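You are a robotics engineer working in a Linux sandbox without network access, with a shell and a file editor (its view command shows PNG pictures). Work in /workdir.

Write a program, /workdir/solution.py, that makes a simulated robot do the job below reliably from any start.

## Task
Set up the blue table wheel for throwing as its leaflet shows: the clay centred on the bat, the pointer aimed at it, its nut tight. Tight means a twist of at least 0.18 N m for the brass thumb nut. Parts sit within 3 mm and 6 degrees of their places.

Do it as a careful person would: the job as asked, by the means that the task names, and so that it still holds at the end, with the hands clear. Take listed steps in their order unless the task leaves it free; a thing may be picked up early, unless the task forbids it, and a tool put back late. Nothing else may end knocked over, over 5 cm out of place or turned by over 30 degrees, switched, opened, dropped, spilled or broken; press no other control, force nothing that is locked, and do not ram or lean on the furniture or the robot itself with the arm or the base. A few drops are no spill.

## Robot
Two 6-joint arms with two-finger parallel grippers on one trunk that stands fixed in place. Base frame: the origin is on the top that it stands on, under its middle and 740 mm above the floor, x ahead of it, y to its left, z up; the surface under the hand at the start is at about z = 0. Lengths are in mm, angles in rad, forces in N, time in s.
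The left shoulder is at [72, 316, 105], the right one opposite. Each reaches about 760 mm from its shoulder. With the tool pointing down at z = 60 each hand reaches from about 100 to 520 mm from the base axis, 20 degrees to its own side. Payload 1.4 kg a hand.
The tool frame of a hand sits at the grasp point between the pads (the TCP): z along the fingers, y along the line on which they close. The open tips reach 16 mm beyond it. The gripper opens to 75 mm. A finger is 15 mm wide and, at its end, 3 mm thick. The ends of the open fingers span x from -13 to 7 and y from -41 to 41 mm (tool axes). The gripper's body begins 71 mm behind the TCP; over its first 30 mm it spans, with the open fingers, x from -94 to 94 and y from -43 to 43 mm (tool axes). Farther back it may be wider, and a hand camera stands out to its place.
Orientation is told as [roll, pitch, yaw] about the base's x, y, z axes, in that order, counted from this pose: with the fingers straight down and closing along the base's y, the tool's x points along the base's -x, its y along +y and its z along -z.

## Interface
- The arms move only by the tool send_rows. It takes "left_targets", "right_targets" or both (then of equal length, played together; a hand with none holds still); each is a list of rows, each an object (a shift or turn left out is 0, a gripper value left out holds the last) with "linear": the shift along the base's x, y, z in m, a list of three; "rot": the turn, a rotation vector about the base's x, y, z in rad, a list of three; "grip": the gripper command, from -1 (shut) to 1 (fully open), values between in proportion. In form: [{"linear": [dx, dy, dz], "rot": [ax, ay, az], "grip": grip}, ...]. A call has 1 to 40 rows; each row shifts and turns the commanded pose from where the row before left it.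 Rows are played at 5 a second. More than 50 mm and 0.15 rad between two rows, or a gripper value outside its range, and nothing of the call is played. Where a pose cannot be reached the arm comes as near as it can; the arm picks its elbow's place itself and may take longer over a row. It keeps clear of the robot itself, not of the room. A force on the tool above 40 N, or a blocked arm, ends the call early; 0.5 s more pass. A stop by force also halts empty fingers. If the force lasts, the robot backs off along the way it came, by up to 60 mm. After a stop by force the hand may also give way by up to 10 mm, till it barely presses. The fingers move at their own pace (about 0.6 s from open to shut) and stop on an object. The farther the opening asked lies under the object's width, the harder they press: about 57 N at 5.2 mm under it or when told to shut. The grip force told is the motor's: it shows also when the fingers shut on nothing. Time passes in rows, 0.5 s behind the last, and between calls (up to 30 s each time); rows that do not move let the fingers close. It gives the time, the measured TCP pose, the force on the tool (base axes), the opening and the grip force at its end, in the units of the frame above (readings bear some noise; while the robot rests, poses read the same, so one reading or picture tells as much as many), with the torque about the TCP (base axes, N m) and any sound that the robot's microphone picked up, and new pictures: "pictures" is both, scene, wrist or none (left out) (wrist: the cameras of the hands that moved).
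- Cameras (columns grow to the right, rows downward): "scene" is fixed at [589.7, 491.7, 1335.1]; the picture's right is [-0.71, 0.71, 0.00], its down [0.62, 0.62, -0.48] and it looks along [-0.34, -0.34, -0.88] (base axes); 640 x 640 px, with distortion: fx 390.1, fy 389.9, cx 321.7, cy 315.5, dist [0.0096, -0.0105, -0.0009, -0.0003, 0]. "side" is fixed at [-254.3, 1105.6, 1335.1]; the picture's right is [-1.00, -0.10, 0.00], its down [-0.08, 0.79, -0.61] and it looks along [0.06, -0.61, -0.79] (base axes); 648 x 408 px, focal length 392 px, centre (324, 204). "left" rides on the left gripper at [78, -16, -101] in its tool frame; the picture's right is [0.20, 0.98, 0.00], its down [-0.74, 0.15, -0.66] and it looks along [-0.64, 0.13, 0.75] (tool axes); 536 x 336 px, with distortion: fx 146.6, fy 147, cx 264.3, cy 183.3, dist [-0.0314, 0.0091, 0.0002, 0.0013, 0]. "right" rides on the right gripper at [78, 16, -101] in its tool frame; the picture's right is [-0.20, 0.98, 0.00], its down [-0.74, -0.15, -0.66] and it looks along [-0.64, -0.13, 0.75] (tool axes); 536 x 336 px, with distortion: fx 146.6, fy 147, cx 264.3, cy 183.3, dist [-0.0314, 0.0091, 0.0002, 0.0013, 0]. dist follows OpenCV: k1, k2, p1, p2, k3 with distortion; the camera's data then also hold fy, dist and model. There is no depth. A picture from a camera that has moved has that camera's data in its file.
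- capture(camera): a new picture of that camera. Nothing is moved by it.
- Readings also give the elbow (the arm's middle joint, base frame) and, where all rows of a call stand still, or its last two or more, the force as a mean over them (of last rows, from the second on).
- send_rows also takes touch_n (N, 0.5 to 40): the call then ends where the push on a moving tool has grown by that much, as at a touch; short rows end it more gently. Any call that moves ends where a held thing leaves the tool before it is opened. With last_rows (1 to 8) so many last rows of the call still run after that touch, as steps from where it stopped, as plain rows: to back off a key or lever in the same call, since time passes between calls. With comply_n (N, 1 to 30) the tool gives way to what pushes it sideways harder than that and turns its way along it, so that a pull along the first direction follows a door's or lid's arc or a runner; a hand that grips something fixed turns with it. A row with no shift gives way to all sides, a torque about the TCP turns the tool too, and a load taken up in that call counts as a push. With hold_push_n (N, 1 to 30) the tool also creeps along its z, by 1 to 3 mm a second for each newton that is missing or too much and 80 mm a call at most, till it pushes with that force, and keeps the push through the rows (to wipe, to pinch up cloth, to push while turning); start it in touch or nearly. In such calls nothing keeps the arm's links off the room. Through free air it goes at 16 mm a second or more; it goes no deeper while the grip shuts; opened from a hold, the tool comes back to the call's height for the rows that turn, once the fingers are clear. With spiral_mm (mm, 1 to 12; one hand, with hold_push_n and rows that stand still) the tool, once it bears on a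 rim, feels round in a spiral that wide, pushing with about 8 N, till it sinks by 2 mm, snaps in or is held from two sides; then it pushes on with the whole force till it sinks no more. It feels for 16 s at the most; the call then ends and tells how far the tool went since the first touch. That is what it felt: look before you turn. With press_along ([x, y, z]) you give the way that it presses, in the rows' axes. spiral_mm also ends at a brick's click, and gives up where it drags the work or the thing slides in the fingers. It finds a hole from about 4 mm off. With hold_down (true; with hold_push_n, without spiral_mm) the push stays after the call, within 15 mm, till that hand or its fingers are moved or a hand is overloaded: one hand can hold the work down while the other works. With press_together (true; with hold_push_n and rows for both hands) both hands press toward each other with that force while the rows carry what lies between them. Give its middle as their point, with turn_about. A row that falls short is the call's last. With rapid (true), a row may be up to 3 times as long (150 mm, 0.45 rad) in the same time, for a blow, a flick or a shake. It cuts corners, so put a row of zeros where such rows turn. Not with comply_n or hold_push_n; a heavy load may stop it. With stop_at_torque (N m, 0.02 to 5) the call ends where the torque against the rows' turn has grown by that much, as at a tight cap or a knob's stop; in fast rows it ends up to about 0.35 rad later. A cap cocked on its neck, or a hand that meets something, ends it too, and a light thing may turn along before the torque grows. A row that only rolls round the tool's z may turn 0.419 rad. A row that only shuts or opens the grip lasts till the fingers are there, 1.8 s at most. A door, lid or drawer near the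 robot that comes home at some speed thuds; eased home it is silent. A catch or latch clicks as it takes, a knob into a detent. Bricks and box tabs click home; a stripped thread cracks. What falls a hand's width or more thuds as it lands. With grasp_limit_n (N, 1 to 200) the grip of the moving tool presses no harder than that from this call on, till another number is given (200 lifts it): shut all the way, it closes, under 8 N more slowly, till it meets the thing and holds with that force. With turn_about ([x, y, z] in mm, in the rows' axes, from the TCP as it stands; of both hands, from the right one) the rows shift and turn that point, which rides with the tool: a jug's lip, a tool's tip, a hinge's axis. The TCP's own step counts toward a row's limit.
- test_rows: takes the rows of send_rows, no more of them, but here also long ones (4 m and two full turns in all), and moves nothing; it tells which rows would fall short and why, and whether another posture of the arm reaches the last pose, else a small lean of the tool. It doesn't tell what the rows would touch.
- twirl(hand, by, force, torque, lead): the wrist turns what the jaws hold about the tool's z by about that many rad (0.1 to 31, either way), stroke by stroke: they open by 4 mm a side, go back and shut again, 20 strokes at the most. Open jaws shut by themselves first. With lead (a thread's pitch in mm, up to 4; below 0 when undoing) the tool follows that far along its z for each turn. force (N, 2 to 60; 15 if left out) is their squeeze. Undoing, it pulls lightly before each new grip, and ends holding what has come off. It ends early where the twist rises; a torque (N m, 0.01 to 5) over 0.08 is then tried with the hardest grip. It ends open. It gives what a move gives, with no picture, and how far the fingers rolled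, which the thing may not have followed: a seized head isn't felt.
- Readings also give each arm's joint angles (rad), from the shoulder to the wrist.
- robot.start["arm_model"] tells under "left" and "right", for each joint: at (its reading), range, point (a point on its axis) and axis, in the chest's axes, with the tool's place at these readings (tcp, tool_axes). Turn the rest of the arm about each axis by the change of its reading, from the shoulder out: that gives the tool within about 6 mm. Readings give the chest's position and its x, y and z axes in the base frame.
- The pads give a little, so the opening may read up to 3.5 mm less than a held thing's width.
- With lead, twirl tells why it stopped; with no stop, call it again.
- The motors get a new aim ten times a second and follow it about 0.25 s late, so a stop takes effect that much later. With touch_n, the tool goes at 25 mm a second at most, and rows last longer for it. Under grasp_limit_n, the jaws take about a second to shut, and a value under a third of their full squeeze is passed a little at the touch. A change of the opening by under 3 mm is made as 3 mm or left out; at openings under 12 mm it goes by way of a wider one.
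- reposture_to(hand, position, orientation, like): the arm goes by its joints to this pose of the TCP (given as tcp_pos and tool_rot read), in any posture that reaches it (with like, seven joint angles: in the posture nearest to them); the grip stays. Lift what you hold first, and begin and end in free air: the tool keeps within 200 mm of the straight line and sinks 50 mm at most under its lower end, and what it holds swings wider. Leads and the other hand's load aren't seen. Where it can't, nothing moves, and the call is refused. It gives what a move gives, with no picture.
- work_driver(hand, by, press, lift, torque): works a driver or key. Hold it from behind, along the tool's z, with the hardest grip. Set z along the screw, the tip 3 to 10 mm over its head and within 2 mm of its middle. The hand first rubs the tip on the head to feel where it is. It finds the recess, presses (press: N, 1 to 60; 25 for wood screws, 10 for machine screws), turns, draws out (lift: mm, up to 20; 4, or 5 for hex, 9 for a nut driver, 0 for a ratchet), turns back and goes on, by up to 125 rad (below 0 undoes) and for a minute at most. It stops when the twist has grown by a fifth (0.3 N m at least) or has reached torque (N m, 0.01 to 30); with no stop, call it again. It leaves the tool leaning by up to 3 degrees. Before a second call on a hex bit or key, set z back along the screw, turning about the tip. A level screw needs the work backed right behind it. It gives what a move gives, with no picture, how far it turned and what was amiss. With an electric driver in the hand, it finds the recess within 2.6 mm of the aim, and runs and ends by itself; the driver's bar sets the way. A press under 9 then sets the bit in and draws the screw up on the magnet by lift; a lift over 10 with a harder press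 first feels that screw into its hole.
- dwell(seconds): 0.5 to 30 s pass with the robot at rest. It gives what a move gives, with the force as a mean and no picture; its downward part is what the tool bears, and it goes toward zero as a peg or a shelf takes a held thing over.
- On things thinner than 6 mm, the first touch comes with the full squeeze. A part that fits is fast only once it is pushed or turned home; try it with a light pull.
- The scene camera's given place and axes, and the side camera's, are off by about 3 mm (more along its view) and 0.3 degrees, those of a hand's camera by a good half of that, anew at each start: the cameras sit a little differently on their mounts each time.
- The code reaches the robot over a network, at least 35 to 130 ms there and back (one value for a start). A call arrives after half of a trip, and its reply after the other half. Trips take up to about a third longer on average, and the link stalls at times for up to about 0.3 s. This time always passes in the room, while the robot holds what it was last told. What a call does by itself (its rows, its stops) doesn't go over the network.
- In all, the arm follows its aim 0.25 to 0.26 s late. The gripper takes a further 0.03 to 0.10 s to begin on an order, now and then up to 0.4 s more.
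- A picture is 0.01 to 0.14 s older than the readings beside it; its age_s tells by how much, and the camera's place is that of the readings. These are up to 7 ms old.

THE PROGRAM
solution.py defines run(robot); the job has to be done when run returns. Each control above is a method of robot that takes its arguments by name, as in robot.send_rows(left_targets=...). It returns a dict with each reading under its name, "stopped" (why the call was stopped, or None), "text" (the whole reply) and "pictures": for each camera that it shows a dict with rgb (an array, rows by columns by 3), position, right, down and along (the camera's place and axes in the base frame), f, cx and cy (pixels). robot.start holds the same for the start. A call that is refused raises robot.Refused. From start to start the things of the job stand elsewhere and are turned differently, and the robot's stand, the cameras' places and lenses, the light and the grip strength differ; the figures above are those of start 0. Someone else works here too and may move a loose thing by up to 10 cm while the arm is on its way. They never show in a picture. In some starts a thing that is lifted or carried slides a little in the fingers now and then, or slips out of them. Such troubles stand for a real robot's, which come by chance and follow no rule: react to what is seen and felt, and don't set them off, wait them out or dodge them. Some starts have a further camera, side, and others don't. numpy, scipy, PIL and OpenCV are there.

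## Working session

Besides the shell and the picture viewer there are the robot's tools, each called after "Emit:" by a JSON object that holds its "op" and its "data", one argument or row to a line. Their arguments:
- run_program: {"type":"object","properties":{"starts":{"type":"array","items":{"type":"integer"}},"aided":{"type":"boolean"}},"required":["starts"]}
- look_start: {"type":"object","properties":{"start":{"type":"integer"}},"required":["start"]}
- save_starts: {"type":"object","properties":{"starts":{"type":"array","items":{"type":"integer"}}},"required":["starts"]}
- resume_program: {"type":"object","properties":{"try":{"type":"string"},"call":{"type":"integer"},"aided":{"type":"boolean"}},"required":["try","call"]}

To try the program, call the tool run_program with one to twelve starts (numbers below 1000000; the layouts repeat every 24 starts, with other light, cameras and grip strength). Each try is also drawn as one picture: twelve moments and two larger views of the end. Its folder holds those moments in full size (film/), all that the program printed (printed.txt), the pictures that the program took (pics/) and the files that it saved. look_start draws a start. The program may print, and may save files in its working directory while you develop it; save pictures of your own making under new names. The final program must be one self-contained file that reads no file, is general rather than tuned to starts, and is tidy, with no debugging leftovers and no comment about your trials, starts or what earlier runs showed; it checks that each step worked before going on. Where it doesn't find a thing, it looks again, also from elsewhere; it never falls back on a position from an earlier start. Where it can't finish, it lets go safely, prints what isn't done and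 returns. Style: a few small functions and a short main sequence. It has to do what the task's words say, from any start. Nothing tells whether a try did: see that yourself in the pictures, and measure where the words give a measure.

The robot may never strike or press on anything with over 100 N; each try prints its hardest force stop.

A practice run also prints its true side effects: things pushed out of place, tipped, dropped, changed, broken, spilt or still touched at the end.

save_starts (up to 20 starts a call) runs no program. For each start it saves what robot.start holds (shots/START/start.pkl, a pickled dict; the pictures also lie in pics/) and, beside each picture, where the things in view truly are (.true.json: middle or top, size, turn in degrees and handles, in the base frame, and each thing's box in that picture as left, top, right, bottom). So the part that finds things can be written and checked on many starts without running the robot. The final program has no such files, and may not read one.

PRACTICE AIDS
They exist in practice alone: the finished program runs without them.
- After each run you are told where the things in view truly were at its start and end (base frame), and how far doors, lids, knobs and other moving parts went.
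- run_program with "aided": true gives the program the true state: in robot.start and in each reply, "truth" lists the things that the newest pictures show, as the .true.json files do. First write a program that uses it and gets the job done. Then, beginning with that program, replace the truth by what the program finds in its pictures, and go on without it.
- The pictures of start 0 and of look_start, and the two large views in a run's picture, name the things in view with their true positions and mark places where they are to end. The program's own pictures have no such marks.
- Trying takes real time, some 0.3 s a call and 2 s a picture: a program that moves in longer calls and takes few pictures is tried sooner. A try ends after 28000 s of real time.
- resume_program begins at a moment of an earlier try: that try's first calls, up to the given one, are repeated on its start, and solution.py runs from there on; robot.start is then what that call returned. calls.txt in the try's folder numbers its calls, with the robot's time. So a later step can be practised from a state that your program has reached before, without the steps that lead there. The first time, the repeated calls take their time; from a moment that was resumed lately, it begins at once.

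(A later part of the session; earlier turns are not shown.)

View /workdir/v/z.png

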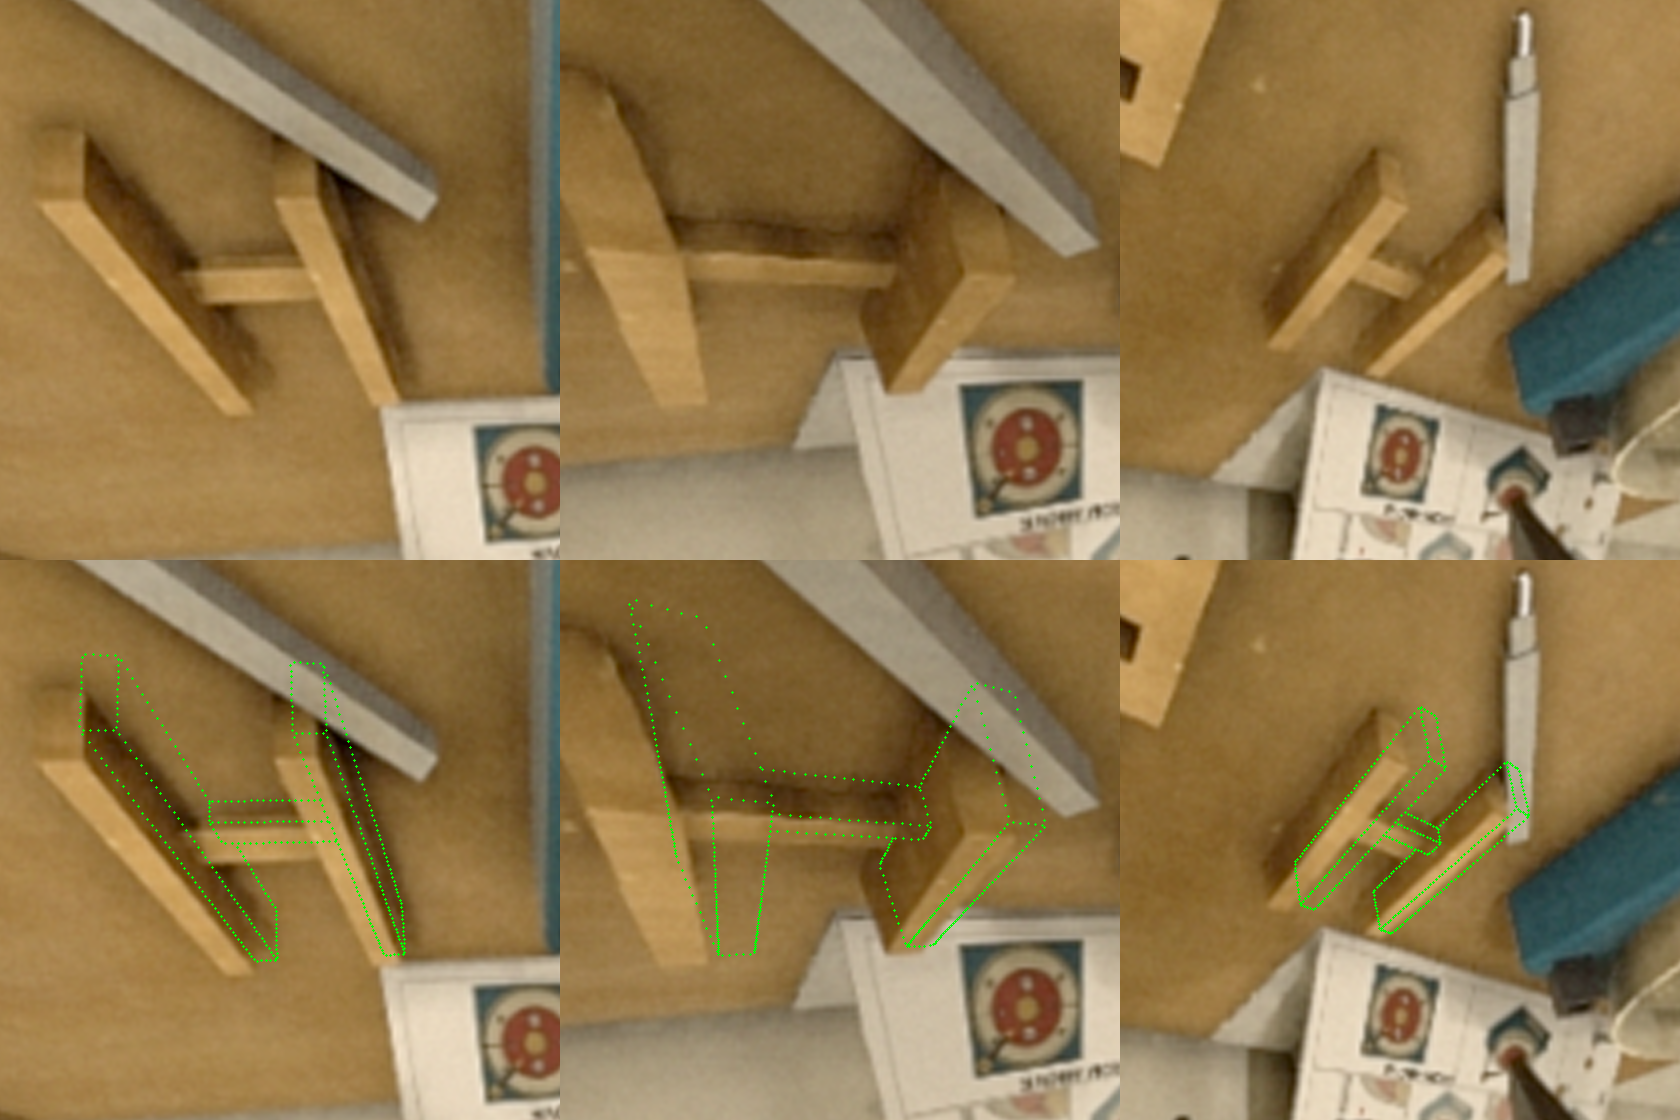

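```bash
cd /workdir && wc -l src/*.py && cat src/10_poses.py src/20_shapes.py
```

```text
  103 src/10_poses.py
  161 src/20_shapes.py
   75 src/30_kinematics.py
   95 src/40_belief.py
  213 src/50_vision.py
  238 src/60_arm.py
  193 src/70_cell.py
  179 src/75_grasps.py
  373 src/80_handling.py
   96 src/85_nut.py
   53 src/90_main.py
 1779 total
"""Sets up the blue table wheel in the order of its leaflet.

The edges of the parts' models are matched in the hand cameras' pictures. One
Kalman filter gathers from them where each part is and how far each arm truly
lies from its readings. Lengths are in mm, angles in rad, forces in N.
"""
import contextlib
import copy
import functools
import itertools
from typing import NamedTuple

import cv2
import numpy as np
from numpy.linalg import inv, norm
from scipy.spatial import ConvexHull
from scipy.spatial.distance import cdist
from scipy.spatial.transform import Rotation

DEG = np.pi / 180
X, Y, Z = np.eye(3)


class Failed(Exception):
    """A step did not work."""


class Lost(Failed):
    """A thing is not where it was taken to be."""

    def __init__(self, thing, how):
        super().__init__(f'the {thing.name} {how}')
        self.thing = thing


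# ---------------------------------------------------------------------- poses

def pose(shift=(0, 0, 0), turn=(0, 0, 0)):
    T = np.eye(4)
    T[:3, :3] = cv2.Rodrigues(np.array(turn, float))[0]
    T[:3, 3] = shift
    return T


def step(v):
    return pose(v[:3], v[3:])


def spin(angle, axis=Z):
    return pose(turn=angle * axis)


def lifted(T, height):
    return pose(height * Z) @ T


def offset(A, B):
    """Shift and rotation vector, in the base's axes, that lead from A to B."""
    turn = Rotation.from_matrix(B[:3, :3] @ A[:3, :3].T).as_rotvec()
    return np.r_[B[:3, 3] - A[:3, 3], turn]


def apart(A, B):
    return norm(offset(A, B) * [1, 1, 1, 80, 80, 80])


def shifted(T, v):
    """The pose that the offset v leads to."""
    return pose(T[:3, 3] + v[:3], v[3:]) @ pose(-T[:3, 3]) @ T


def between(A, B, share):
    return shifted(A, share * offset(A, B))


def place(T, points):
    return points @ T[:3, :3].T + T[:3, 3]


def adjoint(T):
    """Carries a small motion from T's own axes to those that T is given in."""
    A = np.zeros((6, 6))
    A[:3, :3] = A[3:, 3:] = T[:3, :3]
    A[:3, 3:] = np.cross(T[:3, 3], T[:3, :3].T).T
    return A


def unit(v):
    return v / (norm(v, axis=-1, keepdims=True) + 1e-9)


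def turns(n):
    return np.arange(n) * 2 * np.pi / n


DOWN = spin(np.pi, Y)


def tool(point, heading, tilt, lean=0.0):
    """The tool with its fingers tilted from straight down toward a heading."""
    return pose(point, heading * Z) @ spin(lean, X) @ spin(-tilt, Y) @ DOWN


# --------------------------------------------------------------------- shapes

def lathe(profile, x=0, y=0, sides=24):
    a = np.linspace(0, 2 * np.pi, sides, endpoint=False)
    return np.array([(x + r * np.cos(t), y + r * np.sin(t), z) for r, z in profile for t in a])


def rod(r, z0, z1, x=0, y=0, sides=24):
    return lathe([(r, z0), (r, z1)], x, y, sides)


def half_lathe(profile, sides):
    return np.array([(r * np.cos(t), r * np.sin(t), z) for r, z in profile
                     for t in np.linspace(1 / r, np.pi - 1 / r, sides + 1)])


def block(hx, hy, z0, z1, x=0, y=0):
    return np.array(list(itertools.product((x - hx, x + hx), (y - hy, y + hy), (z0, z1))), float)


def edge_points(a, b, normals):
    """Rows of a point on the edge, the stretch it stands for and both faces' normals."""
    n = int(norm(b - a) / 2.5) + 1
    return [np.r_[a + (b - a) * (k + 0.5) / n, (b - a) / n, normals] for k in range(n)]


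class Solid:
    """The convex hull of some points, less convex holes."""

    def __init__(self, points, *holes):
        hull = ConvexHull(points)
        self.planes = hull.equations[np.unique(hull.equations.round(4) + 0.0, axis=0, return_index=True)[1]]
        self.middle = (points.min(0) + points.max(0)) / 2
        self.radius = norm(points - self.middle, axis=1).max()
        self.holes = [Solid(hole) for hole in holes]
        normal, rows = hull.equations[:, :3], []
        for i, (corners, neighbours) in enumerate(zip(hull.simplices, hull.neighbors)):
            for k, j in enumerate(neighbours):
                if j > i and normal[i] @ normal[j] < 0.99999:
                    rows += edge_points(*points[np.delete(corners, k)], np.r_[normal[i], normal[j]])
        self.edges = np.array(rows)
        rims = []
        for hole in self.holes:
            E = hole.edges
            rims.append(E[((E[:, 6:9] * E[:, 9:]).sum(1) < 0.8) & (self.depth(E[:, :3]) < 0.1)]
                        * np.repeat([1, -1], 6))
            hole.planes = hole.planes[norm(hole.planes[:, None] - self.planes, axis=2).min(1) > 1e-3]
        E = np.vstack([self.edges] + rims)
        self.edges = E[self.gap(E[:, :3]) < 0.1]

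    def depth(self, points):
        return (points @ self.planes[:, :3].T + self.planes[:, 3]).max(1)

    def gap(self, points):
        """At most the distance from each point to the solid; negative inside it."""
        return np.max([self.depth(points)] + [-hole.depth(points) for hole in self.holes], 0)

    def span(self, eye, rays, grow):
        slope = rays @ self.planes[:, :3].T
        slope[np.abs(slope) < 1e-9] = 1e-9
        t = (grow - self.planes[:, 3] - self.planes[:, :3] @ eye) / slope
        return np.where(slope < 0, t, 0).max(1), np.where(slope > 0, t, 1).min(1)

    def hides(self, eye, points, grow):
        """Which of the points can't be seen from the eye."""
        hidden = crosses(eye, points, self.middle, self.radius + 3)
        if hidden.any():
            rays = points[hidden] - eye
            enter, leave = self.span(eye, rays, grow)
            inside = np.minimum(leave, 1) - np.maximum(enter, 0)
            for hole in self.holes:
                a, b = hole.span(eye, rays, 0.1)
                inside -= (np.minimum(b, leave) - np.maximum(a, enter)).clip(0)
            hidden[hidden] = inside * norm(rays, axis=1) > 0.2
        return hidden


def crosses(eye, points, middle, radius):
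    """Which lines from the eye to the points pass through a ball."""
    rays = points - eye
    t = (rays @ (middle - eye) / (rays ** 2).sum(1)).clip(0, 1)
    return norm(eye + rays * t[:, None] - middle, axis=1) < radius


class Shape:
    def __init__(self, *solids, edges=None, grow=-0.05):
        self.solids, self.grow = solids, grow
        self.edges = np.vstack([s.edges for s in solids]) if edges is None else edges
        points = np.vstack([s.edges[:, :3] for s in solids])
        self.middle = (points.min(0) + points.max(0)) / 2
        self.radius = norm(points - self.middle, axis=1).max()
        self.points = points[np.unique((points / 8).round(), axis=0, return_index=True)[1]]

    def hides(self, eye, points):
        hidden = crosses(eye, points, self.middle, self.radius + 3)
        if hidden.any():
            hidden[hidden] = np.any([solid.hides(eye, points[hidden], self.grow) for solid in self.solids], 0)
        return hidden


DECK = 66.3
SOCKET = pose((101.9, -101.9, 0), np.pi / 4 * Z)


def wheel_shape():
    corner = [8 * np.array([np.cos(a) * np.cos(e), np.sin(a) * np.cos(e), np.sin(e)])
              for a, e in itertools.product(np.linspace(0, np.pi / 2, 4), repeat=2)]
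    body = np.array([(i * (117 + x), j * (117 + y), h) for i in (1, -1) for j in (1, -1)
                     for x, y, z in corner for h in (DECK - 8 + z, 8 - z)])
    pegs = [Solid(lathe([(4, DECK), (4, 80), (2.5, 82)], i * 55.2, j * 75.6))
            for i in (1, -1) for j in (1, -1)]
    return Shape(Solid(body), *pegs,
                 Solid(lathe([(20, DECK), (20, 81.3), (19, 82.3)], sides=32)), Solid(rod(14, 82.3, 94.3)),
                 Solid(np.vstack([block(6, 10.5, 94.3, 110.5), block(5, 10.5, 94.3, 112)])),
                 Solid(place(SOCKET, block(11.8, 11.8, DECK, 96.3)), place(SOCKET, block(6.5, 6.5, DECK, 96.3))))


def pan_shape():
    return Shape(Solid(half_lathe([(114.6, 0), (122, 40)], 48),
                       lathe([(111.3, 3.6), (118.1, 40)], sides=96), rod(24.4, 0, 5)),
                 Solid(half_lathe([(28.3, 3.6), (28.3, 19.6)], 16), rod(24.4, 3.6, 19.6, sides=32)),
                 *[Solid(rod(8.7, 3.6, 18, i * 75.7, 55.4), rod(4.75, 3.6, 18, i * 75.7, 55.4)) for i in (1, -1)])


def disc(r, z0, z1, finger_hole, finger_x, pin_hole, *holes):
    return Solid(rod(r, z0, z1, sides=96), *holes,
                 *[rod(finger_hole, z0, z1, x=i * finger_x, sides=32) for i in (1, -1)],
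                 *[rod(pin_hole, z0, z1, y=i * 58.1, sides=16) for i in (1, -1)])


def finger_shape(side):
    """One finger, its pad in the plane y = 0, with the two edges that stand out in pictures."""
    flip = np.array([1, side, 1])
    levels = [np.array([(x0, 0, z), (7.1, 0, z), (7.1, thick, z), (x0 + slant, thick, z)]) * flip
              for z, x0, thick, slant in ((16, -3.5, 2.6, 0), (-12, -28, 7.4, 8), (-50, -62, 25, 30), (-75, -88, 30, 0))]
    lines = [[(7.0, 3.0, 13), (7.1, 7.4, -12), (7.3, 18.2, -38)],
             [(-7.1, -0.2, 12), (-29.3, 1.0, -12), (-54.3, 2.8, -40)]]
    edges = [row for line in np.array(lines) * flip for a, b in zip(line, line[1:])
             for row in edge_points(a, b, np.zeros(6))]
    return Shape(*[Solid(np.vstack(pair)) for pair in zip(levels, levels[1:])], edges=np.array(edges), grow=1.2)


SHAPES = {
    'wheel': wheel_shape(),
    'pan': pan_shape(),
    'head': Shape(disc(75, 11.4, 20, 14, 36, 3.5, block(6.5, 11, 11.4, 20)), Solid(rod(20, 0, 11.4))),
    'bat': Shape(disc(78, 0, 9, 13.2, 50.2, 6.85)),
    'rack': Shape(Solid(block(70, 22, 0, 30)), Solid(block(6, 6, 30, 114, x=45))),
    'bare rack': Shape(Solid(block(70, 22, 0, 30), block(6.5, 6.5, 4, 30, x=45), *[rod(3.5, 10, 30, x, sides=12) for x in (-50, -5)])),
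    'pin': Shape(Solid(lathe([(6, 0), (6, 8.5), (4.5, 10)])), Solid(rod(3, -12, 0, sides=16))),
    'ball': Shape(Solid(lathe([(21.5, 0), (24.3, 4.1), (25.5, 8.2), (26, 13)] +
                              [(26 * np.cos(e), 20.4 + 23.8 * np.sin(e)) for e in np.linspace(0, 1.45, 10)], sides=32))),
    'post': Shape(Solid(block(6, 6, 1.7, 110.3)), Solid(block(4, 4, 110.3, 122.5)), Solid(rod(2.8, 122.5, 136, sides=16))),
    'pointer': Shape(Solid(block(11, 11, 0, 14.8), block(4.5, 4.5, 0, 14.8)), Solid(block(32.3, 6, 0.5, 9.4, x=43.3)),
                     Solid(np.vstack([block(0, 6, 2, 8, x=75.6), block(0, 0.5, 5, 6, x=100)]))),
    'nut': Shape(Solid(rod(13.2, 4, 14.2, sides=32), rod(3.1, 4, 14.2, sides=16)), Solid(rod(7, 0, 4))),
}
FINGERS = {side: finger_shape(side) for side in (1, -1)}
PALM = Shape(Solid(block(50, 75, -200, -62, x=-43)), edges=np.zeros((0, 12)))
```

```bash
cd /workdir && cat src/30_kinematics.py src/40_belief.py
```

```text
# ----------------------------------------------------------------- kinematics

LOWER = np.array([-2.583, -1.536, 0.035, -1.536, 0.035, -2.059])
UPPER = np.array([3.019, 2.059, 3.054, 1.536, 3.107, 2.059])
STRAIGHT = np.array([0, 0, np.pi / 2, 0, np.pi / 2, 0])
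FLANGE = pose((166.3, 0, -44), np.pi / 2 * Y)
MASSES = [(1, (0, 0, 132), 1.4), (2, (120, 0, 55), 1.0), (3, (50, 0, 40), 0.45),
          (4, (10, 0, 0), 0.4), (6, (-35, 0, -90), 0.7)]


class Chain:
    """The joints of one arm; sign is 1 for the right arm and -1 for the left."""

    def __init__(self, sign):
        self.sign = sign
        self.links = np.array([(60, -300 * sign, 105), (20, 0, 0), (0, 0, 264), (245, 0, 60), (74, 0, 0), (0, 0, 0)])
        self.axes = np.array([sign * Z, Y, Y, Y, -sign * Z, sign * X])

    def frames(self, q):
        """The frames of the six joints and of the tool."""
        F = list(itertools.accumulate(map(pose, self.links, self.axes * (q - STRAIGHT)[:, None]), np.matmul))
        return np.array(F + [F[-1] @ FLANGE])

    def screws(self, F):
        """The motion that each joint gives, one to a column."""
        axes = (F[:6, :3, :3] @ self.axes[:, :, None])[:, :, 0]
        return np.c_[np.cross(F[:6, :3, 3], axes), axes].T

    def loads(self, F, payload):
        """The torque of gravity on each joint, in N m."""
        screws, torque = self.screws(F), np.zeros(6)
        for link, point, mass in MASSES + [(6, *payload)]:
            x, y, _ = place(F[link], np.array(point))
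            torque[:link + 1] -= 9.8e-3 * mass * (np.array([0, 0, 1, y, -x, 0]) @ screws)[:link + 1]
        return torque

    def joints(self, T):
        """The joint angles for a pose of the tool, and how far they are from their limits."""
        x, y, z = T[:3, 3] - 44 * T[:3, 0] - 166.3 * T[:3, 2] - self.links[0]
        heading = np.arctan2(y, x)
        M = spin(-heading) @ T
        yaw, pitch = np.arcsin(np.clip(M[1, 2], -1, 1)), np.arctan2(-M[2, 2], M[0, 2])
        M = spin(-yaw) @ spin(-pitch, Y) @ M
        out, up = np.hypot(x, y) - 20 - 74 * np.cos(pitch), z + 74 * np.sin(pitch)
        forearm, reach = np.hypot(245, 60), np.hypot(out, up)
        bend = np.arccos(np.clip((reach ** 2 - 264 ** 2 - forearm ** 2) / (2 * 264 * forearm), -1, 1))
        shoulder = np.arctan2(out, up) - np.arctan2(forearm * np.sin(bend), 264 + forearm * np.cos(bend))
        elbow = bend + np.arctan2(60, 245)
        q = np.array([self.sign * heading, shoulder, elbow, pitch + np.pi / 2 - shoulder - elbow,
                      np.pi / 2 - self.sign * yaw, self.sign * np.arctan2(M[2, 1], M[1, 1])])
        return q, min((q - LOWER).min(), (UPPER - q).min(), (264 + forearm - reach) / 100)


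@functools.lru_cache
def hand_balls(opening, sign):
    """Balls (x, y, z, r) in the tool frame that fill the fingers, the palm and the camera."""
    balls = []
    for side in (1, -1):
        for z, x0, x1, thick in ((14.5, -2, 5.5, 3), (8, -9, 5, 4), (0, -16, 4.5, 5.3), (-12, -25, 3.5, 7.4),
                                 (-25, -34, 1, 13), (-38, -44, -2, 18), (-52, -68, -7, 28)):
            count = 2 + int((x1 - x0) / max(thick, 6))
            balls += [(x, side * (opening + thick) / 2, z, thick / 2) for x in np.linspace(x0, x1, count)]
        balls += [(x, side * y, -74, 15) for x in (-10, -44, -78) for y in (12, max(36, opening / 2 + 14))]
    balls += [(x, sign * x / 5, -109, 6) for x in (0, 20, 40, 60)] + [(85.5, sign * 17.6, -109, 16)]
    return np.array(balls + [(-44, 0, -105, 33), (-44, 0, -140, 33), (-44, 0, -175, 36)])


ARM_BALLS = {2: np.array([(x, 0, 60, 36) for x in range(0, 250, 50)]),
             3: np.array([(0, 0, 0, 42), (37, 0, 40, 38), (74, 0, 55, 40)])}


def place_balls(T, balls):
    return np.c_[place(T, balls[:, :3]), balls[:, 3]]


# ----------------------------------------------------------------- the filter

SURPRISE = np.array([2, 2, 2, 0.01, 0.01, 0.01])
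SLIDE = np.array([2, 0.1, 2, 0.005, 0.1, 0.005])
TURNED = np.array([0, 0, 0, 0, 0, 0.08])


class Belief:
    """Small corrections to all poses and to both arms' models, with their covariance."""

    def __init__(self):
        self.mean, self.cov = np.zeros(0), np.zeros((0, 0))

    def add(self, sigma):
        n = len(self.mean)
        self.mean, self.cov = np.pad(self.mean, (0, len(sigma))), np.pad(self.cov, (0, len(sigma)))
        index = np.arange(n, n + len(sigma))
        self.fade(index, 0, sigma)
        return index

    def fade(self, index, keep, sigma):
        """Keeps this share of what is known about some corrections."""
        self.mean[index] *= keep
        self.cov[index] *= np.reshape(keep, (-1, 1))
        self.cov[:, index] *= keep
        self.cov[index, index] += (1 - np.square(keep)) * np.square(sigma)

    def learn(self, H, error, sigma):
        """Takes in that H times the change of the corrections is the error, give or take sigma."""
        gain = self.cov @ H.T @ inv(H @ self.cov @ H.T + np.diag(np.square(sigma)))
        self.mean = self.mean + gain @ error
        self.cov = self.cov - gain @ H @ self.cov


class Body:
    """Something with a pose, on the table or riding on a parent."""

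    def __init__(self, belief, T, sigma=(), parent=None, shape=None, name=''):
        self.belief, self.T, self.parent, self.shape, self.name = belief, T, parent, shape, name
        self.index = belief.add(sigma)

    @property
    def local(self):
        return self.T @ step(self.belief.mean[self.index]) if len(self.index) else self.T

    @property
    def pose(self):
        return self.parent.pose @ self.local if self.parent else self.local

    @property
    def held(self):
        return isinstance(self.parent, Arm)

    def jacobian(self):
        J = self.parent.jacobian() if self.parent else np.zeros((6, len(self.belief.mean)))
        if len(self.index):
            J[:, self.index] += adjoint(self.pose)
        return J

    def motion_against(self, other):
        """How the corrections move this body against another, in this body's axes."""
        return adjoint(inv(self.pose)) @ (self.jacobian() - (other.jacobian() if other else 0))

    def put(self, T, sigma, parent=None):
        """Forgets the old pose for a new one, given against the parent."""
        self.T, self.parent = T, parent
        self.belief.fade(self.index, 0, sigma)

    def attach(self, parent):
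        """From now on the body rides on the parent, where it is."""
        belief, F = self.belief, np.eye(len(self.belief.mean))
        F[self.index] = self.motion_against(parent)
        self.T, self.parent = (inv(parent.pose) if parent else np.eye(4)) @ self.pose, parent
        belief.mean[self.index] = 0
        belief.cov = F @ belief.cov @ F.T

    @property
    def slack(self):
        """How far the body may have moved unnoticed, and the frame in whose axes that is told."""
        return (SLIDE, self.parent.pose @ pose(8 * Z)) if self.held else (SURPRISE, self.pose)

    def spread(self, sigma, frame):
        A = adjoint(inv(self.pose) @ frame)
        return A * np.square(sigma) @ A.T

    def loosen(self, sigma, frame):
        """The body may have moved by about sigma in the frame's axes."""
        self.belief.cov[np.ix_(self.index, self.index)] += self.spread(sigma, frame)

    def settle(self, T, sigma, frame, other=None):
        """The body is known to lie at T against the other, give or take sigma in the frame's axes."""
        H = adjoint(inv(frame) @ self.pose) @ self.motion_against(other)
        self.belief.learn(H, offset(np.eye(4), inv(frame) @ T @ inv(self.pose) @ frame), sigma)
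```

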